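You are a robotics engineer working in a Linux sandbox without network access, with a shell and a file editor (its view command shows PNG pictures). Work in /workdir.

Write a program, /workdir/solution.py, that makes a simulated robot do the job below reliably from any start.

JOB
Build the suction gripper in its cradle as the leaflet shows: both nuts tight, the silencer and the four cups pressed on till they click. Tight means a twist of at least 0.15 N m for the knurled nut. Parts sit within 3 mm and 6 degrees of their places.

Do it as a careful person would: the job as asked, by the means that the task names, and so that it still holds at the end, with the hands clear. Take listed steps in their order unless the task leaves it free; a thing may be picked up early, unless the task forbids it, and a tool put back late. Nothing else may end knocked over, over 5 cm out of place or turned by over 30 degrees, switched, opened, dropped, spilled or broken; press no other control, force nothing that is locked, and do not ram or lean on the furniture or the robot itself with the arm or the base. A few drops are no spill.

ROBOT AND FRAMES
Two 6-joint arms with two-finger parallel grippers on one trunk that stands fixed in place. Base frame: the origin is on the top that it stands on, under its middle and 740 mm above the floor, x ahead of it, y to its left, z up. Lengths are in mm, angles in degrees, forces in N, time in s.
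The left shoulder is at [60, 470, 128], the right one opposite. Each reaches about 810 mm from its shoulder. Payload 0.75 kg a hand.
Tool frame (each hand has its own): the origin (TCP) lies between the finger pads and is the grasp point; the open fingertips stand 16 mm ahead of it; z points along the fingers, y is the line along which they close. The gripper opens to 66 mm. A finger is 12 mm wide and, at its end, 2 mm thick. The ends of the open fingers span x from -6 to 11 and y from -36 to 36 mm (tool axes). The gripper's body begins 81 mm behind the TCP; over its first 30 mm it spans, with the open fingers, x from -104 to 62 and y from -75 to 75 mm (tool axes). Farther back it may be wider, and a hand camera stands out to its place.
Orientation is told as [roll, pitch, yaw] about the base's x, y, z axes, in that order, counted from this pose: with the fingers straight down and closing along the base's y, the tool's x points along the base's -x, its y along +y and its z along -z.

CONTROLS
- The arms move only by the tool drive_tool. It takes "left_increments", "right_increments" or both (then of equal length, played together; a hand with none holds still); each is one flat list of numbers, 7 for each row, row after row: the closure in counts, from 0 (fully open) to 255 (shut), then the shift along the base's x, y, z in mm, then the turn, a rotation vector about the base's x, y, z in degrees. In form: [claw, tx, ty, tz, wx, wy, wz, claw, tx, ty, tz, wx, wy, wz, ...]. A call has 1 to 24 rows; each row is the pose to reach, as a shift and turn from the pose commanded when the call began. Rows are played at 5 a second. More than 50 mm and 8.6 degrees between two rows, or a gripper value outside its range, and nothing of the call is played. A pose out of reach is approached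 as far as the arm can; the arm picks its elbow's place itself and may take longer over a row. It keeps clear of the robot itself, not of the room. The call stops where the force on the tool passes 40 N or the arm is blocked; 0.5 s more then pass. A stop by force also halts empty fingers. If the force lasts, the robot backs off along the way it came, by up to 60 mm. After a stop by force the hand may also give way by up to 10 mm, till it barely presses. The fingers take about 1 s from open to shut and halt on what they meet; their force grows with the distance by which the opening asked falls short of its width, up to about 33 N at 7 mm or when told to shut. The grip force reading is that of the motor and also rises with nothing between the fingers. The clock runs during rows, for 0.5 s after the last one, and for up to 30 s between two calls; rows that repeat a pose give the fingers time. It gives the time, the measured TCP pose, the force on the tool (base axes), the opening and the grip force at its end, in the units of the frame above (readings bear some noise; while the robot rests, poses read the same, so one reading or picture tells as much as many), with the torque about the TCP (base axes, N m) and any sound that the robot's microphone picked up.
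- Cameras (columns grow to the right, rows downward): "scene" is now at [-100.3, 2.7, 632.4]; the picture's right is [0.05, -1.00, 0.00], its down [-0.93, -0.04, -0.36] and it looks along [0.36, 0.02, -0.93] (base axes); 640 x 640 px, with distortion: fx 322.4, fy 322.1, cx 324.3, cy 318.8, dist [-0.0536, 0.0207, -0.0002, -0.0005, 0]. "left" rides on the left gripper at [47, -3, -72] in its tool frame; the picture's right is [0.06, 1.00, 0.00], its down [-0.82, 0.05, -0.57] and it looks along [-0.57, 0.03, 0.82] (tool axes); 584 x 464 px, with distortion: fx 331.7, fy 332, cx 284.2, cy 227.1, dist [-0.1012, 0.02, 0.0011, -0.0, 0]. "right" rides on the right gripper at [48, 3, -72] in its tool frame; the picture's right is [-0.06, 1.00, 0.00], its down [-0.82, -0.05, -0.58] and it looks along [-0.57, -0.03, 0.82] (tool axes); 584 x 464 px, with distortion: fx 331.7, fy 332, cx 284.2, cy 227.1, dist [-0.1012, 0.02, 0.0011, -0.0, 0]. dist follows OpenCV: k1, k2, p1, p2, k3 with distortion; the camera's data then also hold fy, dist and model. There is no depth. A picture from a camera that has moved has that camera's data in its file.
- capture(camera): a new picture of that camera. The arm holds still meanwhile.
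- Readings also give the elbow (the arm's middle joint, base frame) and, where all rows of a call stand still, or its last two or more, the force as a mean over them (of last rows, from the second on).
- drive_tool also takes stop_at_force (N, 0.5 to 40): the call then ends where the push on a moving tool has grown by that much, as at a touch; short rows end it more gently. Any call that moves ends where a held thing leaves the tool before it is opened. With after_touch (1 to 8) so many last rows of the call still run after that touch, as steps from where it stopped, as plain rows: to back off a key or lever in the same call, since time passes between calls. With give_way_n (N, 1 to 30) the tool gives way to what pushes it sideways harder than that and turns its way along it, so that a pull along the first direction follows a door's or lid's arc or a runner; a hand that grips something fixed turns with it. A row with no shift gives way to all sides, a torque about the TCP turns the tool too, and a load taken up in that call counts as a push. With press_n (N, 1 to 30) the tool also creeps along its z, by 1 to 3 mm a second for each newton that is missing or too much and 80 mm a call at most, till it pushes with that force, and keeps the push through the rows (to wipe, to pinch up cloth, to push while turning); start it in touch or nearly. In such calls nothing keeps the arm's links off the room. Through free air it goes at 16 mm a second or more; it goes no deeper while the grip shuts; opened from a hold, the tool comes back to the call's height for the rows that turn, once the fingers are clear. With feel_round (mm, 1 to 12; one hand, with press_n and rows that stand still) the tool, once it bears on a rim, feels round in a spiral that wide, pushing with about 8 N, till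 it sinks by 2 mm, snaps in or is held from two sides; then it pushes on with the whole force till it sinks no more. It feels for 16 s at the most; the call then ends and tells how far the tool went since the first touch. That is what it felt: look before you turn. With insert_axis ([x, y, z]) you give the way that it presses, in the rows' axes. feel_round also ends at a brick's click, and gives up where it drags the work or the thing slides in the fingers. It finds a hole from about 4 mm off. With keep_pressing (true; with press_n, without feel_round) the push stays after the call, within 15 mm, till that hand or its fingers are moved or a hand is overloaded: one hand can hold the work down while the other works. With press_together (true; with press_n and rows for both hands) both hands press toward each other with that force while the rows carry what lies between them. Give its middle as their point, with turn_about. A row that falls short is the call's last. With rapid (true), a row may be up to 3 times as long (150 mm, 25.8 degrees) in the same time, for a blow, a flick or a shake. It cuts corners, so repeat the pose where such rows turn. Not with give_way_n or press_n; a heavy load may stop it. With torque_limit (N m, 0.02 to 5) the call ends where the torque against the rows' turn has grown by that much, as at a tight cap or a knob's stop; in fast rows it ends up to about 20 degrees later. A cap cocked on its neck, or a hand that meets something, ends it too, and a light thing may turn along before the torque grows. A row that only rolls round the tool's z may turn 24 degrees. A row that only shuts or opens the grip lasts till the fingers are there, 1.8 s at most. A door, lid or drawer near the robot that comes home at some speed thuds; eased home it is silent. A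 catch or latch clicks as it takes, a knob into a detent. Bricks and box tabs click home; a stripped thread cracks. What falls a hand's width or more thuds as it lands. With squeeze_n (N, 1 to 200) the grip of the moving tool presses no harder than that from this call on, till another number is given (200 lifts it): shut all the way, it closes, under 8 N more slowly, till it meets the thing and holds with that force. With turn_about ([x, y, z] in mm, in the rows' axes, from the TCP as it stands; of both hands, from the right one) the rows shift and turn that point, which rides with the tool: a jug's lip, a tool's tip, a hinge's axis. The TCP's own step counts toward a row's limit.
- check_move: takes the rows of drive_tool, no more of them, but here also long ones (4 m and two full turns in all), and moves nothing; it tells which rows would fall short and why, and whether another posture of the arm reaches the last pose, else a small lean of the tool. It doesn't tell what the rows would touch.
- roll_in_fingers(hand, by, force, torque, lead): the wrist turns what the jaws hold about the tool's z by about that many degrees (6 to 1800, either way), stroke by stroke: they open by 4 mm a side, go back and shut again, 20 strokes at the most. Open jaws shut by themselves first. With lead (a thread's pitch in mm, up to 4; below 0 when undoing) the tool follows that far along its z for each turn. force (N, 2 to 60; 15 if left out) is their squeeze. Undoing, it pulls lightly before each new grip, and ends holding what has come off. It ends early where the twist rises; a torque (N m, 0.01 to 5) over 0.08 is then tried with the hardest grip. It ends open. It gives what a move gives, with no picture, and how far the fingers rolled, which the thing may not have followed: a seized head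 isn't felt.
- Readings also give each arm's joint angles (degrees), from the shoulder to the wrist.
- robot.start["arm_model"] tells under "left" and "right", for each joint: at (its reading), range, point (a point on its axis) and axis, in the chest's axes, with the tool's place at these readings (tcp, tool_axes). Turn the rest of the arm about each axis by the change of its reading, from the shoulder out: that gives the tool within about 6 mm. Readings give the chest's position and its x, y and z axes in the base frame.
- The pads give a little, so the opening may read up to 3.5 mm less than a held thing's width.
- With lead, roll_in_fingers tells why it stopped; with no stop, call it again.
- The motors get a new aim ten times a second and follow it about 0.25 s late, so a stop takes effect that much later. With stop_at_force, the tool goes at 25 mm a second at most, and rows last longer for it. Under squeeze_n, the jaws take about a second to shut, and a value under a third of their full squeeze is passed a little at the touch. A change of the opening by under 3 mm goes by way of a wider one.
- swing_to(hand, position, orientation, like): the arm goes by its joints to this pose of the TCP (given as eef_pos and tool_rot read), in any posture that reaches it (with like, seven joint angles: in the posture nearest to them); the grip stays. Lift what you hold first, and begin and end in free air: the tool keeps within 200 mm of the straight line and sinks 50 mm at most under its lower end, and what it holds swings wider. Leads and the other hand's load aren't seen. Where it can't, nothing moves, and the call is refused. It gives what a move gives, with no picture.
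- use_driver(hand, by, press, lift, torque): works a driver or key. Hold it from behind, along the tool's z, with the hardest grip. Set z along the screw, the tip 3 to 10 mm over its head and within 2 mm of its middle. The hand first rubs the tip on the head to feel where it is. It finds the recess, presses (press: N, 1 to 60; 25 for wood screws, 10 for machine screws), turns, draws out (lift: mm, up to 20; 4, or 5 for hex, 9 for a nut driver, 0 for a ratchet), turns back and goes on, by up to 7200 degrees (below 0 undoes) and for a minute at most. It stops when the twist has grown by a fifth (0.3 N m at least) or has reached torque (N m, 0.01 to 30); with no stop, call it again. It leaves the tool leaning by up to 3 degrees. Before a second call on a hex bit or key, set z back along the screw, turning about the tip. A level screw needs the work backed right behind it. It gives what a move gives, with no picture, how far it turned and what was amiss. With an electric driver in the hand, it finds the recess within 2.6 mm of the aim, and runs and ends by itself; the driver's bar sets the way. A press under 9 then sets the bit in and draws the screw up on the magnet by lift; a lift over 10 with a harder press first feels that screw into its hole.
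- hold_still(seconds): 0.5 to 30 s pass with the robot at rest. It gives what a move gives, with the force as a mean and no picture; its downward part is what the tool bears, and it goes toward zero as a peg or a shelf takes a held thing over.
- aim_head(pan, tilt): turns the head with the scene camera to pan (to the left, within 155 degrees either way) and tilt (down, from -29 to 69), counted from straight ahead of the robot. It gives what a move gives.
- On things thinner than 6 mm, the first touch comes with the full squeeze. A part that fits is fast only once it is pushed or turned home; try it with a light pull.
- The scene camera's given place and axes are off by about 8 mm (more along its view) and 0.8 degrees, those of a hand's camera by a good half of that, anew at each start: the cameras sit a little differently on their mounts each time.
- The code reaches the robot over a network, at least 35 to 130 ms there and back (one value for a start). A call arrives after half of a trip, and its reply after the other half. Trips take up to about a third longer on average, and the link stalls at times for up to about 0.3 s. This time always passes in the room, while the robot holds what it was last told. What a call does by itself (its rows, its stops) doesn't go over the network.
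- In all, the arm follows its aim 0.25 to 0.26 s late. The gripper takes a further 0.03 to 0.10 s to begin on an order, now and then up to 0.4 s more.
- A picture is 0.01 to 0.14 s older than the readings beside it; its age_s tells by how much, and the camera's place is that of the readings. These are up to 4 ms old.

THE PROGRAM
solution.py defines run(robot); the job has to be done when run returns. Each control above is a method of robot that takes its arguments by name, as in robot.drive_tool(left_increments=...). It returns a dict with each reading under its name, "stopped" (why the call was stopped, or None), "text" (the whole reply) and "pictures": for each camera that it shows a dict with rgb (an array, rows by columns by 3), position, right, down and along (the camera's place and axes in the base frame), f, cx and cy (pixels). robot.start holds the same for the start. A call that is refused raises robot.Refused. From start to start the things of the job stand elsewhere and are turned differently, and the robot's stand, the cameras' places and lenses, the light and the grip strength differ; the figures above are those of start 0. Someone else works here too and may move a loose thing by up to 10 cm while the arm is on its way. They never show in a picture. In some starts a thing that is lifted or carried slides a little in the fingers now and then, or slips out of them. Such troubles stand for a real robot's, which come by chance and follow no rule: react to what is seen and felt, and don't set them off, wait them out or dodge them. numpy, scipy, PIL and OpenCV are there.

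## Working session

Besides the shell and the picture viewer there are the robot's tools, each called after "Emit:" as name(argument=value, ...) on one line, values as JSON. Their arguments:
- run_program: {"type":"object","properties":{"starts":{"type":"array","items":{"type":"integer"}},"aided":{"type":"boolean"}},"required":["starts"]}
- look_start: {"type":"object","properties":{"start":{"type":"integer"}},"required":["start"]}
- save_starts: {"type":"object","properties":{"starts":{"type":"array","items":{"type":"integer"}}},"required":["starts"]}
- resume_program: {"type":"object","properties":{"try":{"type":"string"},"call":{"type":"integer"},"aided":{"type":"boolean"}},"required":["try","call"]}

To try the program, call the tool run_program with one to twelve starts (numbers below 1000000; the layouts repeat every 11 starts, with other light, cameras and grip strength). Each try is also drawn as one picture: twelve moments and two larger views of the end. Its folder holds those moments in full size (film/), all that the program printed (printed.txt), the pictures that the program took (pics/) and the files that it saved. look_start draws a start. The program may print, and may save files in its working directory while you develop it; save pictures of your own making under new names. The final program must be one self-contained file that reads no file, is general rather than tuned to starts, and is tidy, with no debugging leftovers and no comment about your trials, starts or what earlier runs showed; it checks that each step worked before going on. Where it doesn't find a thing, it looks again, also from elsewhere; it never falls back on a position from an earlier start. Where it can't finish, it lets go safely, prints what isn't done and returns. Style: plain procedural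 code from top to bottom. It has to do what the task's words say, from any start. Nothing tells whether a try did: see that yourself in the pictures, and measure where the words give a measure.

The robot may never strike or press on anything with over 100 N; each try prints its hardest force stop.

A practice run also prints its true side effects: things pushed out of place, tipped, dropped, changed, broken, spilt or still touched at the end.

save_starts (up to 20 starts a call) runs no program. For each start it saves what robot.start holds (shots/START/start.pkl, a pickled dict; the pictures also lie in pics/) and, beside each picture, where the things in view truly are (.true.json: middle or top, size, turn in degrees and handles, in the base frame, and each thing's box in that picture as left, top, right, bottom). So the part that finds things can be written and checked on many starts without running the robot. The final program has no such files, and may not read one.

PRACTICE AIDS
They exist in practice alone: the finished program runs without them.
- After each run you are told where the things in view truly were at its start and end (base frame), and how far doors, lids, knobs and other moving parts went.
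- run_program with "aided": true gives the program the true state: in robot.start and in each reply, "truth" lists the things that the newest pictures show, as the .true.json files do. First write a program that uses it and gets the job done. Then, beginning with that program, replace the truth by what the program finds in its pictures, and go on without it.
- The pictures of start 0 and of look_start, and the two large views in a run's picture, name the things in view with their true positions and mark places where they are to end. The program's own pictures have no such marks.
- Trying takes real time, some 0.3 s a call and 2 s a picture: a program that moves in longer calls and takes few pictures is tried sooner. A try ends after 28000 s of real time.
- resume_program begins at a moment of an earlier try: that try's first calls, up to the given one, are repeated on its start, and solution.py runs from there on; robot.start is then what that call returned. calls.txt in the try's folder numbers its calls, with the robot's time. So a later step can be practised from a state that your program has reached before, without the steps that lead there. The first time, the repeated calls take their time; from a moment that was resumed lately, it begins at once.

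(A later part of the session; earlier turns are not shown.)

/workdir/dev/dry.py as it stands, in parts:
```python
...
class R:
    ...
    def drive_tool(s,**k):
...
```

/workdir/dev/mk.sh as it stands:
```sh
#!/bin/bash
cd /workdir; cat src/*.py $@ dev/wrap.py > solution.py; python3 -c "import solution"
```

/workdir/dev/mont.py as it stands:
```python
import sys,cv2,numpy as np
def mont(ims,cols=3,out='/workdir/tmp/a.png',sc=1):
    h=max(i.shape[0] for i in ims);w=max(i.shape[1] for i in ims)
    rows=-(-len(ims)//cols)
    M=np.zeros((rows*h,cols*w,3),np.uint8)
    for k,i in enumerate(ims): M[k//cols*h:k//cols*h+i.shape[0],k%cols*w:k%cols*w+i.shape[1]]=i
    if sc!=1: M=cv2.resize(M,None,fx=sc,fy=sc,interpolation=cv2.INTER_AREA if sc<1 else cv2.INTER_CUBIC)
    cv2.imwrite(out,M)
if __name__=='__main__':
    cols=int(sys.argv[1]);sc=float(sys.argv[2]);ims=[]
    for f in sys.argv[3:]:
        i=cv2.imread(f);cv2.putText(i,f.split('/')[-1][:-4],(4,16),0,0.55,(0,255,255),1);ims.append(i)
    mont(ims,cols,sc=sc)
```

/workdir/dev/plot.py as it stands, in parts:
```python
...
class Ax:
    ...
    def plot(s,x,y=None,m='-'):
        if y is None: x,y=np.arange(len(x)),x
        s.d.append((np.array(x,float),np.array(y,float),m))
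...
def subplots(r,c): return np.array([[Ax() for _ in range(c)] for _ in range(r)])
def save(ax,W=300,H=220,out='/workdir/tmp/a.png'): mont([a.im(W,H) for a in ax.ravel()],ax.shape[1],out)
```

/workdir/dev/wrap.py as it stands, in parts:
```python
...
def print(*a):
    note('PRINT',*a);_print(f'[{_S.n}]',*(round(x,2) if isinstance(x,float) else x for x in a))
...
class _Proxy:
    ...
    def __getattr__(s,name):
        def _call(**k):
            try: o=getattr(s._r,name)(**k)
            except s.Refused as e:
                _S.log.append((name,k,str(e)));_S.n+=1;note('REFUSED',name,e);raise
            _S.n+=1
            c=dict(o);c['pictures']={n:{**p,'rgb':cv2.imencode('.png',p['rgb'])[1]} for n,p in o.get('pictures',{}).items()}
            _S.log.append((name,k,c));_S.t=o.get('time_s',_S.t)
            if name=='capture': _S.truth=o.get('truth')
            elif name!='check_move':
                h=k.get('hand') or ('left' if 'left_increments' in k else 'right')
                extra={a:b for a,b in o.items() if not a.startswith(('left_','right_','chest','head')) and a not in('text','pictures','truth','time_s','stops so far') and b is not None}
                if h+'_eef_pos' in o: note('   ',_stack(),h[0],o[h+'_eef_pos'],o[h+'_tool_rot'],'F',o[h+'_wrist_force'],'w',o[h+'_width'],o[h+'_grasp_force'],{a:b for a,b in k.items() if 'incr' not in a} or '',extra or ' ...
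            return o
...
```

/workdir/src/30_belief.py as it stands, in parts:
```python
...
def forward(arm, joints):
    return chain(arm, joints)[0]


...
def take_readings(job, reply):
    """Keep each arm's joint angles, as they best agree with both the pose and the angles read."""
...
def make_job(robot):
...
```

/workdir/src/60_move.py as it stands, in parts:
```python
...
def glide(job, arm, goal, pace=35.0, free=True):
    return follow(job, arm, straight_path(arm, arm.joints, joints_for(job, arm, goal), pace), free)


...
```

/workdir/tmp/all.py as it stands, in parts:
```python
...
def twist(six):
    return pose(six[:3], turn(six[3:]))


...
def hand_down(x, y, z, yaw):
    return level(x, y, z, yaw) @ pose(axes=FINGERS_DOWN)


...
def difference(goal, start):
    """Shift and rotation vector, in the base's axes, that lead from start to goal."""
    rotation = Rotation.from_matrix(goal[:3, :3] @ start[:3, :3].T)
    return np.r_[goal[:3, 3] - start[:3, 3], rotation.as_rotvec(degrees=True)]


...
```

```bash
cd /workdir; grep -v "^\[[0-9]*\]     " runs/009_start7/notes.txt | cut -c1-215 | head -64; python3 dev/mont.py 7 0.9 $(ls runs/009_start7/ov/* | head -28)
```

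```text
[2] SEE arm ok 0.93 [-0.  0.  0. -0. -0. -0.] [ 2.24  1.47  4.16 -0.21  0.03 -0.22] 0.2s
[4] SEE arm ok 0.93 [ 0.  0. -0.  0.  0. -0.] [ 2.12 -0.29 -0.4  -0.54 -0.02  0.83] 0.2s
[7] SEE arm ok 0.91 [-0.  0.  0. -0. -0. -0.] [ 2.23  1.43  4.15 -0.25  0.03 -0.23] 0.1s
[7] SEE body ok 0.93 at [ 17.38 222.77   0.  ] yaw -246.2 tilt 0.0 moved [ 5.38 -5.23  0.    0.    0.    1.75] slot [-6.87 -3.03  0.    0.   -0.    1.75] ERR [-1.62 -0.23  0.5 ] t0 0.2s
[9] SEE arm ok 0.97 [ 0.31  0.03  0.13 -0.28  0.46 -2.01] [ 2.25  1.42  4.16 -0.25  0.01 -0.22] 0.1s
[9] SEE body ok 0.93 at [ 15.68 223.88  -0.  ] yaw -247.6 tilt 0.0 moved [-1.73  1.11 -0.    0.01 -0.   -1.35] slot [-5.2  -1.87 -0.   -0.   -0.01  0.39] ERR [-3.32  0.88  0.5 ] t0 0.1s
[11] SEE arm ok 0.82 [ 0.16 -0.36  0.38 -0.14  0.48 -3.56] [ 2.28  1.38  4.17 -0.27 -0.   -0.23] 0.1s
[11] SEE body ok 0.96 at [ 15.72 223.82  -0.  ] yaw -247.8 tilt 0.0 moved [ 0.02 -0.05 -0.   -0.01  0.   -0.18] slot [-5.27 -1.89 -0.    0.   -0.    0.23] ERR [-3.28  0.82  0.5 ] t0 0.1s
[14] SEE arm ok 0.87 [ 0.15 -0.27  0.27 -0.15  0.6  -3.71] [ 2.28  1.39  4.16 -0.27 -0.01 -0.23] 0.1s
[14] SEE cradle ok 0.72 at [130.4   51.72   0.01] yaw 89.7 tilt 0.0 moved [ 3.28 -2.79  0.01  0.03 -0.01 -2.31] slot [-6.49 -6.17  0.01 -0.01 -0.03 -2.31] 0.3s
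[16] SEE arm ok 0.84 [ 0.06 -0.26  0.28 -0.06  0.49 -3.68] [ 2.3   1.38  4.15 -0.28 -0.02 -0.23] 0.1s
[16] SEE cradle ok 0.70 at [129.36  49.89   0.01] yaw 89.9 tilt 0.1 moved [-1.04 -1.82  0.    0.   -0.03  0.23] slot [-8.29 -5.08  0.01 -0.04 -0.03 -2.07] 0.1s
[18] SEE arm ok 0.85 [ 0.12 -0.17  0.23  0.15  0.42 -3.44] [ 2.27  1.36  4.17 -0.3  -0.   -0.23] 0.1s
[18] SEE cradle ok 0.61 at [129.17  50.57   0.02] yaw 89.8 tilt 0.1 moved [-0.19  0.68  0.    0.01 -0.02 -0.17] slot [-7.61 -4.91  0.02 -0.07 -0.04 -2.24] 0.1s
[22] SEE arm ok 0.95 [ 0.12 -0.31  0.35  0.26  0.45 -3.63] [ 2.27  1.33  4.18 -0.31 -0.   -0.23] 0.1s
[22] SEE body ok 0.96 at [ 14.12 223.44  -0.02] yaw -247.5 tilt 0.1 moved [ 0.14 -0.08  0.   -0.    0.    0.03] slot [-5.02 -0.26 -0.02  0.05 -0.03  0.48] ERR [-4.85  0.44  0.48] t0 0.1s
[25] SEE arm ok 0.92 [ 0.12 -0.27  0.29  0.22  0.44 -3.68] [ 2.27  1.34  4.18 -0.31  0.   -0.23] 0.1s
[25] SEE body ok 0.96 at [ 14.73 223.58  -0.  ] yaw -247.4 tilt 0.0 moved [ 0.61  0.12  0.02 -0.01 -0.01  0.09] slot [-5.13 -0.88 -0.    0.04 -0.02  0.56] ERR [-4.24  0.57  0.5 ] t0 0.1s
[41] SETTLE 14 [-0.24 -0.58  2.59 -0.11  0.27  0.16]
[42] SEE body ok 0.94 at [ 15.   223.83  -0.01] yaw -247.4 tilt 0.0 moved [ 0.27  0.26 -0.01 -0.03 -0.03  0.03] slot [-4.99 -1.22 -0.01  0.03  0.02  0.59] ERR [-3.99  0.85  0.49] t0 0.1s
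[46] SEE arm ok 0.83 [ 0.17 -0.2   0.2   0.08  0.62 -3.55] [ 2.26  1.35  4.17 -0.3   0.01 -0.23] 0.1s
[46] SEE body ok 0.93 at [ 14.83 222.89  69.76] yaw -67.7 tilt 0.4 moved [-0.17  0.03 -0.07 -0.39  0.16  0.29] slot [-0.24 -0.01 -0.07 -0.29 -0.3   0.29] ERR [-4.19  1.09  0.26] t0 0.1s
[51] SEE body ok 0.94 at [128.86  47.94  58.79] yaw -89.9 tilt 0.7 moved [-0.04 -0.11 -0.06  0.08  0.07 -0.02] slot [-0.09 -0.02 -0.13 -0.36 -0.22  0.27] ERR [-4.87  1.11  0.29] t0 0.1s
[51] SEE cradle MISS 0.00 at [130.    51.03   0.02] yaw 89.8 tilt 0.1 moved [0. 0. 0. 0. 0. 0.] slot [-7.17 -5.75  0.02 -0.1  -0.09 -2.2 ] 0.0s
[53] SEE body ok 0.94 at [129.24  53.39  37.15] yaw -90.1 tilt 0.3 moved [-0.02 -0.07 -0.03  0.05  0.03 -0.01] slot [ 0.01 -0.02 -0.15 -0.39 -0.18  0.26] ERR [-4.76  0.51  0.65] t0 0.1s
[53] SEE cradle MISS 0.00 at [130.    51.03   0.02] yaw 89.8 tilt 0.1 moved [0. 0. 0. 0. 0. 0.] slot [-7.17 -5.75  0.02 -0.1  -0.09 -2.2 ] 0.0s
[66] SETTLE 12 [-0.22  0.14 -0.49 -0.14  0.05 -0.08]
[67] SEE body ok 0.93 at [130.32  50.01  26.98] yaw -90.1 tilt 0.3 moved [-0.01 -0.02 -0.01  0.02  0.01 -0.01] slot [ 0.04 -0.03 -0.16 -0.39 -0.16  0.25] ERR [-4.79  0.11  0.47] t0 0.1s
[67] SEE cradle ok 0.83 at [130.13  51.07   0.01] yaw 89.8 tilt 0.1 moved [ 0.13  0.04 -0.01  0.    0.    0.03] slot [-7.14 -5.88  0.01 -0.1  -0.09 -2.18] 0.1s
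[68] PRINT sank 3.93
[69] PRINT left -1.68
[73] SEE body ok 0.93 at [130.43  51.29  14.57] yaw 89.7 tilt 0.5 moved [ 0.33  0.24 -0.44 -0.59  0.25 -0.14] slot [-0.17 -0.19 -0.41  0.25  0.56 -0.16] ERR [-4.5   1.53  3.07] t0 0.1s
[79] SEE arm ok 0.95 [-0. -0.  0. -0.  0. -0.] [ 2.14 -0.3  -0.4  -0.54 -0.03  0.83] 0.1s
[79] SEE body ok 0.94 at [128.5   50.86  14.55] yaw 89.4 tilt 0.4 moved [-1.92 -0.42 -0.02  0.12 -0.03 -0.28] slot [-0.18 -0.2  -0.43  0.22  0.44 -0.16] ERR [-6.44  1.04  3.05] t0 0.2s
[81] SEE arm ok 0.87 [ 0.09  0.04 -0.33  1.21  1.16 -1.27] [ 2.14 -0.28 -0.42 -0.54 -0.03  0.83] 0.1s
[81] SEE body ok 0.95 at [129.48  50.7   14.52] yaw 89.6 tilt 0.3 moved [ 0.98 -0.17 -0.03  0.1  -0.03  0.21] slot [-0.22 -0.2  -0.45  0.2   0.34 -0.15] ERR [-5.48  0.83  3.02] t0 0.1s
[83] SEE arm ok 0.92 [-0.19  0.09 -0.59  1.39  1.49 -1.77] [ 2.13 -0.31 -0.4  -0.56 -0.02  0.83] 0.1s
[83] SEE body ok 0.93 at [130.68  50.76  14.51] yaw 89.8 tilt 0.2 moved [ 1.22  0.07 -0.02  0.07 -0.08  0.21] slot [-0.25 -0.22 -0.46  0.12  0.27 -0.14] ERR [-4.31  0.86  3.01] t0 0.1s
[87] SEE arm ok 0.84 [-0.25  0.13 -0.63  1.27  1.55 -1.99] [ 2.12 -0.31 -0.41 -0.55 -0.02  0.83] 0.1s
[87] SEE stem ok 0.67 at [  -3.33 -147.14    6.  ] yaw 0.0 tilt 0.4 moved [-1.35 -2.05 -0.    0.17 -0.34  0.  ] slot [ 2.67 -9.14 -0.    0.17 -0.34  0.  ] ERR [-4.47  1.79 -0.5 ] t0 0.3s
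[91] SEE arm ok 0.95 [-0.29  0.17 -0.73  1.34  1.64 -2.  ] [ 2.06 -0.31 -0.38 -0.54  0.02  0.82] 0.1s
[91] SEE stem ok 0.78 at [  -4.39 -147.69    6.  ] yaw -0.0 tilt 0.3 moved [-1.05 -0.57  0.    0.09  0.44  0.  ] slot [ 1.61 -9.69  0.    0.27  0.11  0.  ] ERR [-5.35  1.2  -0.5 ] t0 0.2s
[94] SETTLE 1 [ 0.43 -0.    0.23  0.04  0.09  0.09]
[95] SEE stem ok 0.74 at [  -4.57 -147.36    5.99] yaw -0.0 tilt 0.6 moved [-0.17  0.33 -0.01  0.22  0.2   0.  ] slot [ 1.43 -9.36 -0.01  0.5   0.32  0.  ] ERR [-5.44  1.44 -0.51] t0 0.3s
[99] SEE arm ok 0.93 [-0.17 -0.16 -0.16  1.32  1.13 -1.73] [ 2.   -0.29 -0.37 -0.52  0.05  0.82] 0.1s
[99] SEE stem ok 0.68 at [  -4.05 -146.07   76.93] yaw -213.7 tilt 0.6 moved [ 0.13  0.11 -0.09 -0.24 -0.68 -0.01] slot [ 0.19 -0.1  -0.09 -0.17  0.7   0.  ] ERR [-5.18  1.71 -0.57] t1 0.3s
[104] SEE stem ok 0.73 at [147.72 -17.91  88.79] yaw 79.1 tilt 0.5 moved [ 0.02  0.04  0.07  0.13 -0.08  0.  ] slot [ 0.18 -0.1  -0.02 -0.23  0.55  0.  ] ERR [-4.5   2.05  0.29] t1 0.1s
[104] SEE body ok 0.96 at [130.31  50.96  14.46] yaw 89.8 tilt 0.1 moved [ 0.53  0.15 -0.03  0.1  -0.    0.09] slot [-0.21 -0.21 -0.49  0.15  0.   -0.14] ERR [-4.67  0.92  2.96] t0 0.1s
[106] SEE stem ok 0.72 at [147.36 -17.23  67.99] yaw 79.2 tilt 0.3 moved [ 0.    0.    0.05  0.02  0.   -0.  ] slot [ 0.18 -0.1   0.03 -0.22  0.54  0.  ] ERR [-4.56  1.66  1.49] t0 0.1s
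[106] SEE body ok 0.94 at [130.35  50.99  14.46] yaw 89.8 tilt 0.1 moved [0.04 0.03 0.   0.01 0.   0.01] slot [-0.21 -0.21 -0.49  0.16 -0.01 -0.14] ERR [-4.63  0.94  2.96] t0 0.1s
[108] SETTLE 1 [ 0.23 -0.12 -0.63 -0.12  0.05  0.45]
[109] SEE stem ok 0.72 at [147.48 -16.5   58.47] yaw 78.7 tilt 0.7 moved [-0.   -0.01  0.05  0.04  0.    0.  ] slot [ 0.16 -0.1   0.08 -0.21  0.5   0.  ] ERR [-4.56  1.23  1.97] t1 0.1s
[109] SEE body ok 0.95 at [130.37  51.    14.46] yaw 89.8 tilt 0.1 moved [ 0.02  0.01  0.   -0.    0.02  0.  ] slot [-0.21 -0.2  -0.49  0.18 -0.01 -0.14] ERR [-4.59  0.96  2.96] t0 0.1s
[110] PRINT sank 1.99
[111] PRINT left -0.8
[115] SEE stem ok 0.70 at [147.66 -17.16  45.25] yaw 89.8 tilt 0.7 moved [ 0.02 -0.05 -0.08  0.65 -0.04 -0.01] slot [-0.05 -0.08 -0.05 -0.04 -0.63  0.  ] ERR [-5.32  0.53  2.74] t0 0.3s
[120] SEE arm ok 0.87 [-0.23 -0.3  -0.06  1.37  1.1  -1.89] [ 2.01 -0.27 -0.39 -0.51  0.04  0.82] 0.1s
[120] SEE stem ok 0.68 at [  10.17 -190.29    6.  ] yaw 0.0 tilt 1.1 moved [-0.52 -3.04  0.    0.99 -0.55  0.  ] slot [  2.17 -12.29   0.     0.99  -0.55   0.  ] ERR [-5.06  0.31 -0.5 ] t0 0.3s
[123] SEE arm ok 0.94 [-0.24 -0.27 -0.09  1.43  1.19 -1.88] [ 2.01 -0.3  -0.36 -0.51  0.04  0.82] 0.1s
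[123] SEE stem ok 0.71 at [  10.57 -189.68    6.01] yaw 0.0 tilt 1.4 moved [0.4  0.61 0.01 0.42 0.28 0.  ] slot [  2.57 -11.68   0.01   1.41  -0.27   0.  ] ERR [-4.54  0.74 -0.5 ] t0 0.1s
[126] SETTLE 1 [-0.03  0.54  0.05 -0.05  0.04  0.06]
[127] SEE stem ok 0.78 at [  10.81 -189.42    6.01] yaw 0.0 tilt 1.6 moved [0.24 0.26 0.   0.23 0.11 0.  ] slot [  2.81 -11.42   0.01   1.64  -0.16   0.  ] ERR [-4.25  0.91 -0.5 ] t0 0.1s
[131] SEE arm ok 0.84 [-0.17 -0.33  0.09  1.23  1.01 -1.82] [ 2.   -0.29 -0.36 -0.51  0.04  0.82] 0.1s
[131] SEE stem ok 0.66 at [  10.74 -189.05   76.32] yaw -259.8 tilt 0.4 moved [ 0.22 -0.64 -0.07 -1.28 -0.25 -0.01] slot [-0.21 -0.1  -0.06 -0.02  1.3   0.  ] ERR [-4.31  0.8  -0.18] t0 0.3s
```

View /workdir/tmp/a.png

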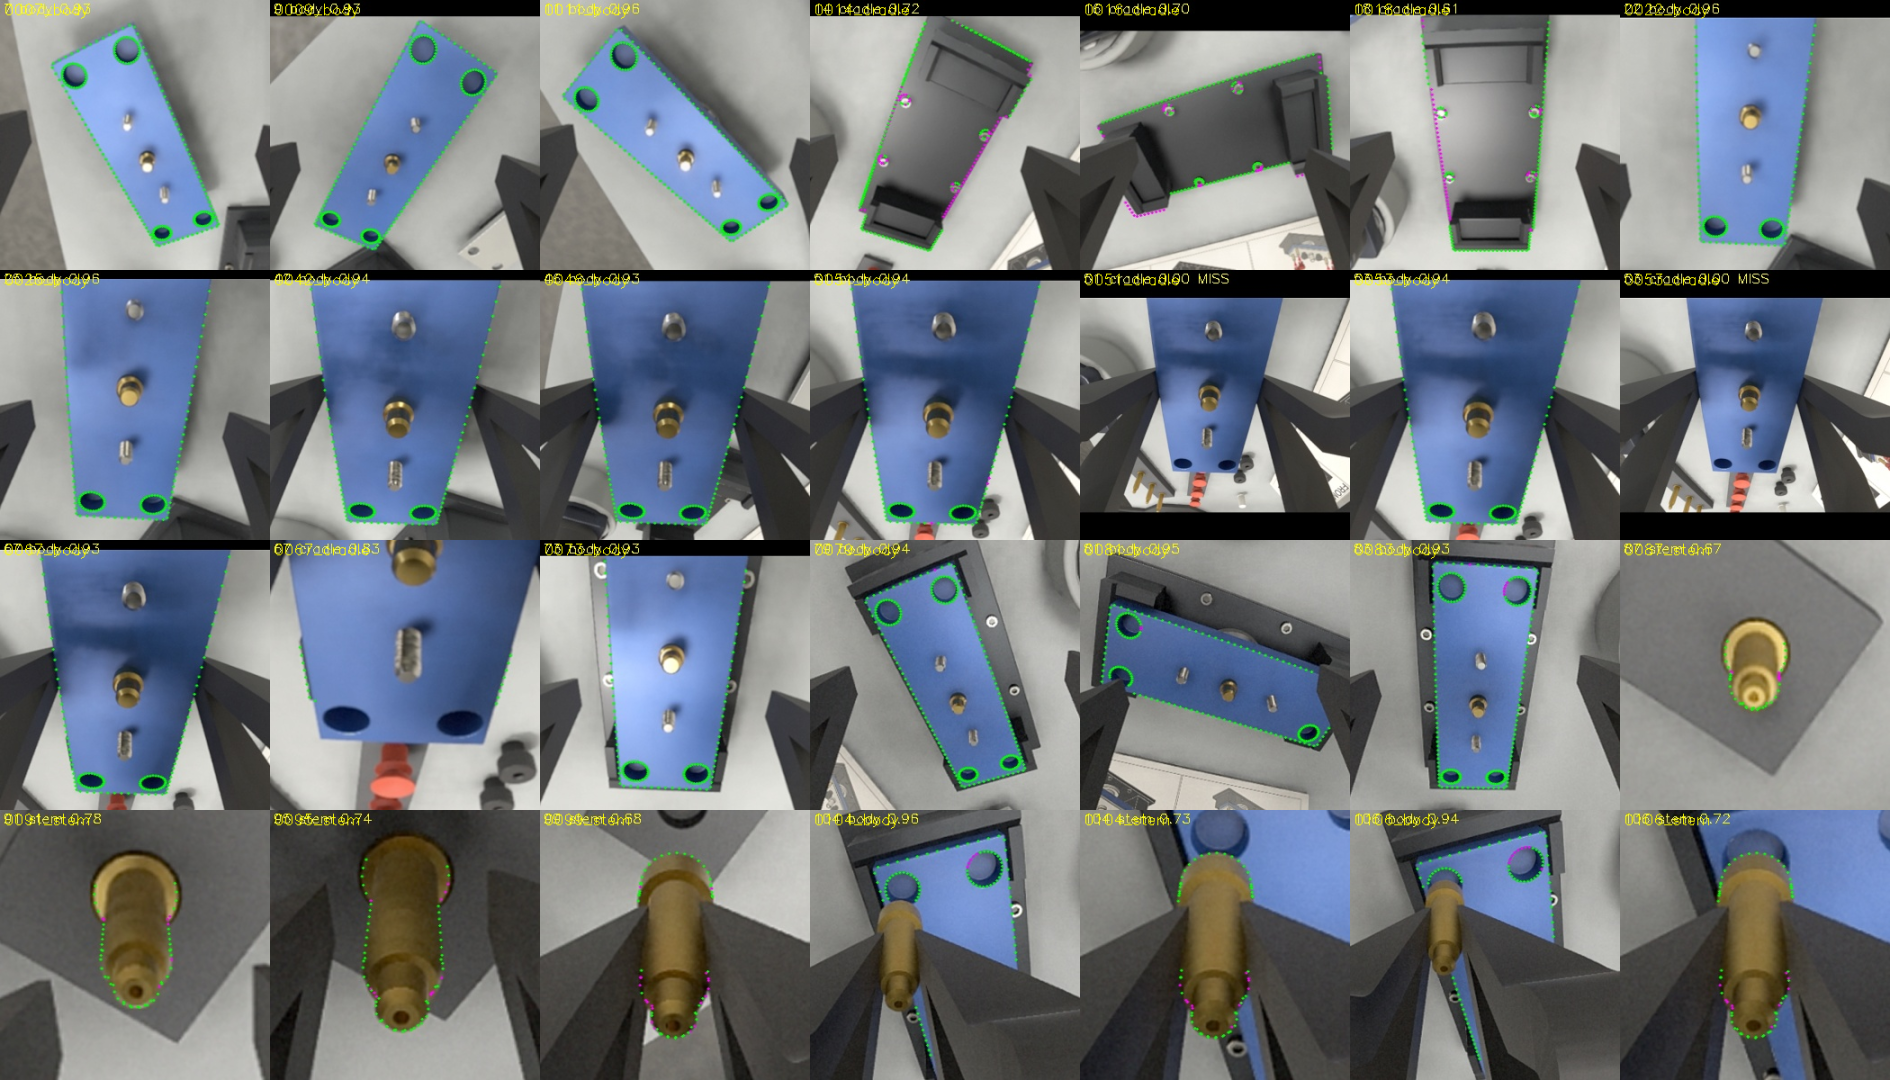

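```bash
cd /workdir; grep "^\[[0-9]*\]     " runs/009_start7/notes.txt | sed 's#/follow/play##' | awk -F'[][]' '($2>=24 && $2<=72)||($2>=92&&$2<=114)' | cut -c1-150; grep SETTLE runs/009_start7/notes.txt; ls -l --time-style=full-iso runs/009_start7/pics/*.png | awk '{print substr($7,4,7),$9}' | sed 's#runs.*/##' | tr '\n' ' '
```

```text
[24]     fetch/glide l [18.1, 216.1, 85.9] [0.0, -0.7, -63.6] F [-0.9, -6.9, 0.9] w 65.9 0.0  {"left joints allow a turn about the tool's z of": [210.
[26]     fetch/glide l [16.5, 219.0, 76.0] [-0.2, -0.7, -63.5] F [0.2, -0.5, -1.0] w 65.9 0.0  {"left joints allow a turn about the tool's z of": [210
[27]     fetch/glide l [19.4, 217.0, 42.2] [-0.1, -0.2, -64.0] F [0.4, 0.1, -3.0] w 65.9 0.1  {"left joints allow a turn about the tool's z of": [210.
[28]     fetch/settle/settle l [15.9, 216.1, 44.6] [-0.5, -0.9, -63.8] F [0.2, 0.9, -0.9] w 65.9 0.0  {"left joints allow a turn about the tool's z of
[29]     fetch/settle/settle l [16.4, 217.2, 41.5] [-0.1, -0.3, -63.9] F [-0.3, -4.8, -2.2] w 65.9 0.1  {"left joints allow a turn about the tool's z 
[30]     fetch/settle/settle l [16.1, 216.7, 43.3] [-0.2, -0.7, -63.8] F [-0.5, -4.5, 1.8] w 65.9 0.0  {"left joints allow a turn about the tool's z o
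[31]     fetch/settle/settle l [15.7, 217.3, 41.9] [-0.1, -0.5, -63.8] F [-1.3, -7.2, 0.6] w 65.9 0.0  {"left joints allow a turn about the tool's z o
[32]     fetch/settle/settle l [17.1, 215.7, 43.9] [-0.5, -1.0, -63.8] F [-0.4, -0.1, 0.0] w 65.9 0.0  {"left joints allow a turn about the tool's z o
[33]     fetch/settle/settle l [17.4, 217.2, 41.0] [-0.1, -0.2, -63.9] F [-0.8, -5.3, -2.2] w 65.9 0.0  {"left joints allow a turn about the tool's z 
[34]     fetch/settle/settle l [17.0, 215.9, 45.9] [-0.7, -1.1, -63.4] F [0.9, 0.0, -0.7] w 65.9 0.0  {"left joints allow a turn about the tool's z of
[35]     fetch/settle/settle l [17.3, 217.8, 40.4] [0.0, -0.1, -63.9] F [-0.6, -3.5, -1.3] w 65.9 0.2  {"left joints allow a turn about the tool's z o
[36]     fetch/settle/settle l [16.6, 216.6, 45.4] [-0.8, -0.9, -63.6] F [0.0, 0.7, 1.6] w 65.9 0.0  {"left joints allow a turn about the tool's z of"
[37]     fetch/settle/settle l [16.7, 218.1, 40.7] [-0.2, -0.1, -64.2] F [-0.6, -3.4, -0.3] w 65.9 0.1  {"left joints allow a turn about the tool's z 
[38]     fetch/settle/settle l [16.9, 216.2, 44.6] [-0.6, -0.9, -63.6] F [0.6, 0.8, 0.9] w 65.9 0.0  {"left joints allow a turn about the tool's z of"
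[39]     fetch/settle/settle l [16.7, 217.0, 40.2] [-0.1, -0.4, -63.7] F [-0.2, -2.7, -2.8] w 65.9 0.2  {"left joints allow a turn about the tool's z 
[40]     fetch/settle/settle l [16.1, 215.9, 45.7] [-0.7, -1.3, -63.9] F [0.1, 0.0, -1.0] w 65.9 0.1  {"left joints allow a turn about the tool's z of
[41]     fetch/settle/settle l [16.9, 217.3, 40.4] [0.1, -0.5, -64.0] F [-0.4, -3.7, -3.1] w 65.9 0.1  {"left joints allow a turn about the tool's z o
[43]     fetch/set_fingers/play l [16.7, 217.4, 40.5] [0.0, -0.4, -64.1] F [-0.9, -3.2, -0.6] w 53.7 33.0  {"left joints allow a turn about the tool's
[44]     fetch/glide l [16.8, 219.3, 52.6] [0.0, -0.2, -64.0] F [0.6, 2.1, -6.4] w 53.7 32.7  {"left joints allow a turn about the tool's z of": [210.
[45]     fetch/glide l [16.6, 216.4, 110.4] [-0.1, -0.5, -64.3] F [-0.4, -3.4, -2.3] w 53.7 32.6  {"left joints allow a turn about the tool's z of": [
[47]     present/travel/glide l [15.7, 216.1, 150.2] [0.0, -0.4, -64.4] F [-1.1, -1.3, -2.6] w 53.7 32.5  {"left joints allow a turn about the tool's 
[48]     present/travel/glide l [132.0, 218.7, 146.4] [-0.4, 0.4, -66.1] F [-0.4, 0.3, -7.8] w 53.7 33.0  {"left joints allow a turn about the tool's 
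[49]     present/travel/glide l [131.5, 43.7, 144.8] [-0.1, -0.3, -86.9] F [-1.2, 5.2, -7.0] w 53.7 33.2  {"left joints allow a turn about the tool's 
[50]     present/travel/glide l [131.2, 41.9, 98.9] [-0.1, -0.6, -86.5] F [-0.3, -3.2, -4.4] w 53.7 33.3  {"left joints allow a turn about the tool's 
[52]     present/glide l [131.2, 47.4, 77.3] [0.6, -0.6, -86.7] F [0.7, -4.0, -3.4] w 53.7 33.0  {"left joints allow a turn about the tool's z of": [1
[54]     present l [131.0, 43.1, 66.5] [0.6, -0.9, -87.1] F [0.7, -4.7, -3.6] w 53.7 33.5  {"left joints allow a turn about the tool's z of": [170.0, 
[55]     present/settle/settle l [131.9, 43.7, 66.6] [0.9, -0.7, -86.6] F [-0.7, 2.8, -5.6] w 53.7 33.3  {"left joints allow a turn about the tool's z
[56]     present/settle/settle l [131.9, 44.7, 66.5] [0.9, -0.5, -87.1] F [0.3, -1.8, -3.0] w 53.7 33.1  {"left joints allow a turn about the tool's z
[57]     present/settle/settle l [131.9, 44.6, 66.5] [0.9, -0.6, -86.9] F [-0.5, 0.2, -4.0] w 53.7 33.0  {"left joints allow a turn about the tool's z
[58]     present/settle/settle l [131.9, 44.9, 66.7] [0.9, -0.5, -86.7] F [-1.0, 1.7, -6.4] w 53.7 33.0  {"left joints allow a turn about the tool's z
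[59]     present/settle/settle l [132.4, 43.4, 67.0] [0.9, -0.8, -86.7] F [-0.5, -3.9, -3.5] w 53.7 33.1  {"left joints allow a turn about the tool's 
[60]     present/settle/settle l [132.0, 44.7, 67.0] [0.8, -0.4, -86.7] F [-1.4, 7.9, -6.7] w 53.7 32.6  {"left joints allow a turn about the tool's z
[61]     present/settle/settle l [130.6, 43.2, 67.5] [0.4, -0.8, -86.7] F [-1.7, 3.6, -6.7] w 53.7 32.9  {"left joints allow a turn about the tool's z
[62]     present/settle/settle l [132.5, 44.6, 66.8] [0.9, -0.4, -86.9] F [-0.1, -3.3, -4.6] w 53.7 32.8  {"left joints allow a turn about the tool's 
[63]     present/settle/settle l [132.7, 43.5, 66.9] [1.0, -0.7, -87.0] F [1.4, -7.3, -3.2] w 53.7 32.8  {"left joints allow a turn about the tool's z
[64]     present/settle/settle l [132.6, 44.0, 66.9] [0.9, -0.5, -86.5] F [0.7, 1.5, -4.7] w 53.7 33.1  {"left joints allow a turn about the tool's z 
[65]     present/settle/settle l [131.0, 43.9, 67.1] [0.4, -0.6, -87.0] F [0.5, -4.4, -2.1] w 53.7 33.0  {"left joints allow a turn about the tool's z
[66]     present/settle/settle l [132.0, 44.1, 67.2] [0.7, -0.6, -86.7] F [0.5, -2.8, -4.6] w 53.7 32.5  {"left joints allow a turn about the tool's z
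[68]     present l [132.7, 45.9, 58.8] [0.6, 0.7, -86.8] F [0.0, -0.8, -4.3] w 53.7 33.1  {"left joints allow a turn about the tool's z of": [170.0, -
[69]     glide l [132.5, 44.1, 53.1] [0.6, -0.1, -86.8] F [0.8, -5.0, -2.8] w 53.7 32.6  {"left joints allow a turn about the tool's z of": [170.0, -1
[70]     let_go/play l [132.7, 44.2, 53.1] [0.6, -0.1, -86.9] F [0.0, -0.6, -3.8] w 53.7 33.2  {"left joints allow a turn about the tool's z of": [170
[71]     let_go/set_fingers/play l [133.7, 44.2, 53.1] [0.6, -0.2, -86.9] F [-0.4, -1.0, -1.1] w 63.7 0.1  {"left joints allow a turn about the tool's
[72]     let_go/glide l [134.5, 40.4, 105.2] [0.7, -0.6, -86.9] F [1.8, -9.5, 1.0] w 63.7 0.1  {"left joints allow a turn about the tool's z of": [160
[92]     fetch/glide r [-5.5, -140.7, 71.7] [-1.5, 0.0, 145.5] F [0.3, -0.1, -1.1] w 23.5 0.0  {"right joints allow a turn about the tool's z of": [21
[93]     fetch/glide r [-6.4, -142.3, 41.6] [-1.6, 0.0, 145.5] F [-0.1, -0.8, -1.7] w 23.5 0.0  {"right joints allow a turn about the tool's z of": [2
[94]     fetch/settle/settle r [-6.0, -142.6, 40.4] [-1.4, 0.2, 145.4] F [-0.7, 0.8, -3.6] w 23.5 0.1  {"right joints allow a turn about the tool's z 
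[96]     fetch/set_fingers/play r [-5.9, -142.3, 40.7] [-1.5, 0.2, 145.5] F [-0.8, 1.7, 0.2] w 8.6 33.7  {"right joints allow a turn about the tool's 
[97]     fetch/glide r [-5.5, -140.4, 56.4] [-1.9, 0.0, 145.4] F [1.0, 2.0, -0.5] w 8.6 32.9  {"right joints allow a turn about the tool's z of": [210
[98]     fetch/glide r [-5.0, -140.7, 111.6] [-1.9, 0.1, 145.3] F [0.1, 0.1, 0.0] w 8.6 32.9  {"right joints allow a turn about the tool's z of": [210
[100]     present/travel/glide r [-4.7, -139.3, 146.9] [-2.0, 0.1, 145.3] F [0.0, 0.4, -1.4] w 8.6 32.7  {"right joints allow a turn about the tool's 
[101]     present/travel/glide r [132.7, -217.3, 151.2] [-1.9, -0.9, 68.7] F [-1.4, -3.6, -1.9] w 8.6 33.2  {"right joints allow a turn about the tool
[102]     present/travel/glide r [152.7, -8.9, 142.4] [-1.2, -0.4, 77.8] F [-0.2, 2.0, 0.8] w 8.6 33.3  {"right joints allow a turn about the tool's z
[103]     present/travel/glide r [151.8, -11.6, 123.0] [-1.5, -1.0, 77.8] F [1.7, 5.3, -0.7] w 8.6 33.5  {"right joints allow a turn about the tool's 
[105]     present/glide r [151.6, -10.8, 101.4] [-0.8, -0.9, 77.9] F [1.5, 5.8, -0.8] w 8.6 33.3  {"right joints allow a turn about the tool's z of": 
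[107]     present r [151.5, -10.8, 92.0] [-1.1, -1.1, 77.9] F [-1.1, -1.3, -2.0] w 8.6 32.7  {"right joints allow a turn about the tool's z of": [170.
[108]     present/settle/settle r [151.4, -10.3, 91.8] [-1.0, -1.3, 77.5] F [1.1, 6.9, 0.6] w 8.6 32.6  {"right joints allow a turn about the tool's z
[110]     present r [151.5, -11.0, 85.7] [-0.9, -0.6, 77.5] F [1.0, 3.9, 0.7] w 8.6 33.2  {"right joints allow a turn about the tool's z of": [170.0, 
[111]     glide r [151.7, -10.3, 78.0] [-1.0, -1.0, 77.6] F [1.6, 4.0, 0.9] w 8.6 32.8  {"right joints allow a turn about the tool's z of": [170.0, -1
[112]     let_go/play r [151.7, -10.4, 77.1] [-1.0, -1.1, 77.6] F [1.5, 8.2, 0.1] w 8.6 33.1  {"right joints allow a turn about the tool's z of": [170
[113]     let_go/set_fingers/play r [151.7, -10.9, 76.6] [-1.0, -1.1, 77.6] F [0.4, 7.1, 0.1] w 19.7 0.0  {"right joints allow a turn about the tool's
[114]     let_go/glide r [152.6, -9.7, 125.5] [-1.0, -0.9, 77.5] F [0.7, 2.6, -2.3] w 19.7 0.0  {"right joints allow a turn about the tool's z of": [1
[41] SETTLE 14 [-0.24 -0.58  2.59 -0.11  0.27  0.16]
[66] SETTLE 12 [-0.22  0.14 -0.49 -0.14  0.05 -0.08]
[94] SETTLE 1 [ 0.43 -0.    0.23  0.04  0.09  0.09]
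[108] SETTLE 1 [ 0.23 -0.12 -0.63 -0.12  0.05  0.45]
[126] SETTLE 1 [-0.03  0.54  0.05 -0.05  0.04  0.06]
[153] SETTLE 14 [ 0.09  0.18  0.7  -1.    0.34 -0.42]
[171] SETTLE 1 [-0.25 -0.33  0.08 -0.44 -0.14  0.07]
00:00.0 000_left.png 00:00.0 000_right.png 00:00.0 000_scene.png 00:00.0 003_left.png 00:00.0 005_right.png 00:00.0 009_left.png 00:00.0 012_left.png 00:00.0 015_left.png 00:00.0 019_left.png 00:00.0 021_left.png 00:00.0 024_left.png 00:00.0 029_left.png 00:00.0 032_left.png 00:00.0 054_left.png 00:00.0 059_left.png 00:00.0 065_left.png 00:00.0 067_left.png 00:00.0 085_left.png 00:00.0 092_left.png 00:00.0 100_right.png 00:00.0 102_right.png 00:00.0 105_right.png 00:00.0 110_right.png 00:00.0 115_right.png 00:00.0 119_right.png 00:00.0 124_right.png 00:00.0 130_right.png 00:00.0 132_right.png 00:00.0 136_right.png 00:00.0 143_right.png 00:00.0 148_right.png 00:00.0 152_right.png 00:00.0 156_right.png 00:00.0 161_right.png 00:00.0 166_right.png 00:00.0 169_right.png 00:00.0 186_right.png 00:00.0 193_right.png 00:00.0 199_right.png 00:00.0 202_right.png 00:00.0 206_right.png 00:00.0 211_right.png 
```

```bash
cd /workdir; sed -i "s/not a.startswith(('left_','right_','chest','head'))/not a.startswith(('left','right','chest','head'))/" dev/wrap.py
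cat > dev/e_fric.py <<'E'
def run(robot):
    job=make_job(robot);rng=np.random.default_rng(1);data=[]
    def both(aims):
        k={}
        for arm,A in zip(job.arms,aims):
            k[arm.side+'_increments']=[float(v) for a in A for v in (0,*difference(forward(arm,a),forward(arm,arm.aim)))];arm.aim=A[-1]
        o=robot.drive_tool(**k);take_readings(job,o);return o
    for r,lean in ((200,0),(400,0),(560,25)):
        for arm in job.arms:
            glide(job,arm,hand_down(60+r,470*arm.sign,130,0)@twist([0,0,0,0,-lean,0]))
        c=[a.aim.copy() for a in job.arms];rec=[]
        lv=np.r_[np.arange(0,15),np.arange(15,-15,-1),np.arange(-15,15),[0]*3,[8]*5,[-8]*5]*np.array([.03,.1,.06,.03,.03,.03])[:,None]
        for d in lv.T:
            o=both([[a+d] for a in c]);rec.append([[a.aim,a.joints] for a in job.arms])
        both([[a] for a in c])
        data.append(rec)
    _pk.dump(np.array(data),open('data.pkl','wb'))
E
dev/mk.sh dev/e_fric.py; cat dev/plot.py
```

```text
import numpy as np,cv2
from mont import mont
COL=[(200,60,0),(0,120,255),(0,160,0),(0,0,220),(160,0,160),(90,90,90),(160,160,0)]
class Ax:
    def __init__(s): s.d=[];s.t=''
    def plot(s,x,y=None,m='-'):
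        if y is None: x,y=np.arange(len(x)),x
        s.d.append((np.array(x,float),np.array(y,float),m))
    def im(s,W,H):
        im=np.full((H,W,3),255,np.uint8)
        if not s.d: return im
        X=np.concatenate([d[0] for d in s.d]);Y=np.concatenate([d[1] for d in s.d])
        fx=lambda x:(40+(x-X.min())/(np.ptp(X)+1e-9)*(W-48));fy=lambda y:(H-20-(y-Y.min())/(np.ptp(Y)+1e-9)*(H-28))
        def ticks(V):
            st=10**np.floor(np.log10(np.ptp(V)/3+1e-9));st*=[k for k in(1,2,5,10) if np.ptp(V)/st/k<=7][0];return np.arange(np.ceil(V.min()/st),V.max()/st+1e-9)*st
        for t in ticks(X): cv2.line(im,(int(fx(t)),0),(int(fx(t)),H-20),(220,)*3);cv2.putText(im,f'{t:g}',(int(fx(t))-10,H-5),0,.35,(0,0,0))
        for t in ticks(Y): cv2.line(im,(40,int(fy(t))),(W,int(fy(t))),(220,)*3);cv2.putText(im,f'{t:g}',(2,int(fy(t))+4),0,.35,(0,0,0))
        for i,(x,y,m) in enumerate(s.d):
            P=np.c_[fx(x),fy(y)].astype(np.int32)
            if '-' in m: cv2.polylines(im,[P],False,COL[i%7],1,cv2.LINE_AA)
            if '.' in m:
                for p in P: cv2.circle(im,tuple(p.tolist()),2,COL[i%7],-1)
        cv2.putText(im,s.t,(45,14),0,.45,(0,0,0));return im
def subplots(r,c): return np.array([[Ax() for _ in range(c)] for _ in range(r)])
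def save(ax,W=300,H=220,out='/workdir/tmp/a.png'): mont([a.im(W,H) for a in ax.ravel()],ax.shape[1],out)
```

Emit:
run_program(starts=[0], aided=true)

```text
start 0: the program ran to its end; ended at 227 s after 273 calls; force stops 0; side effects: none; picture: runs/010_start0/film.png
truly, at the start (base frame, mm): gripper body middle [256.0, -176.0, 27.0], turned 102.0 degrees; retaining plate middle [143.0, -211.0, 19.0], turned 94.0 degrees; cup stem middle [266.0, 143.0, 30.0], turned 116.0 degrees; cup stem middle [246.0, 184.0, 30.0], turned 116.0 degrees; cup stem middle [227.0, 224.0, 30.0], turned 116.0 degrees; cup stem middle [208.0, 265.0, 30.0], turned 116.0 degrees; suction cup middle [143.0, 191.0, 20.0], turned 93.0 degrees; suction cup middle [141.0, 239.0, 20.0], turned 93.0 degrees; suction cup middle [138.0, 287.0, 20.0], turned 93.0 degrees; suction cup middle [135.0, 334.0, 20.0], turned 93.0 degrees; knurled nut middle [-15.0, 96.0, 10.0], turned 123.0 degrees; knurled nut middle [22.0, 206.0, 10.0], turned 111.0 degrees; exhaust silencer middle [7.0, 263.0, 15.0], turned 98.0 degrees; cup holder middle [139.0, 263.0, 7.0], turned 93.0 degrees; stem holder middle [237.0, 204.0, 8.0], turned 116.0 degrees; plate rest middle [143.0, -211.0, 8.0], turned -176.0 degrees
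truly, at the end (base frame, mm): gripper body middle [256.0, -176.0, 27.0], turned 102.0 degrees; retaining plate middle [143.0, -211.0, 19.0], turned 94.0 degrees; cup stem middle [266.0, 143.0, 30.0], turned 116.0 degrees; cup stem middle [246.0, 184.0, 30.0], turned 116.0 degrees; cup stem middle [227.0, 224.0, 30.0], turned 116.0 degrees; cup stem middle [208.0, 265.0, 30.0], turned 116.0 degrees; suction cup middle [143.0, 191.0, 20.0], turned 93.0 degrees; suction cup middle [141.0, 239.0, 20.0], turned 93.0 degrees; suction cup middle [138.0, 287.0, 20.0], turned 93.0 degrees; suction cup middle [135.0, 334.0, 20.0], turned 93.0 degrees; knurled nut middle [-15.0, 96.0, 10.0], turned 123.0 degrees; knurled nut middle [22.0, 206.0, 10.0], turned 111.0 degrees; exhaust silencer middle [7.0, 263.0, 15.0], turned 98.0 degrees
calls 273 robot s 227.1 real s 216
```

```bash
cd /workdir/dev; python3 - <<'E'
import pickle,numpy as np
from plot import *
d=pickle.load(open('../runs/010_start0/data.pkl','rb'));print(d.shape)
ax=subplots(3,6)
for p in range(3):
    for j in range(6):
        for a in range(2): ax[p,j].plot(d[p,:,a,0,j]-d[p,0,a,0,j],d[p,:,a,1,j]-d[p,0,a,0,j],'-.')
        ax[p,j].t=f'p{p} j{j+1}'
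save(ax,320,300)
E
```

```text
(3, 88, 2, 2, 6)
```

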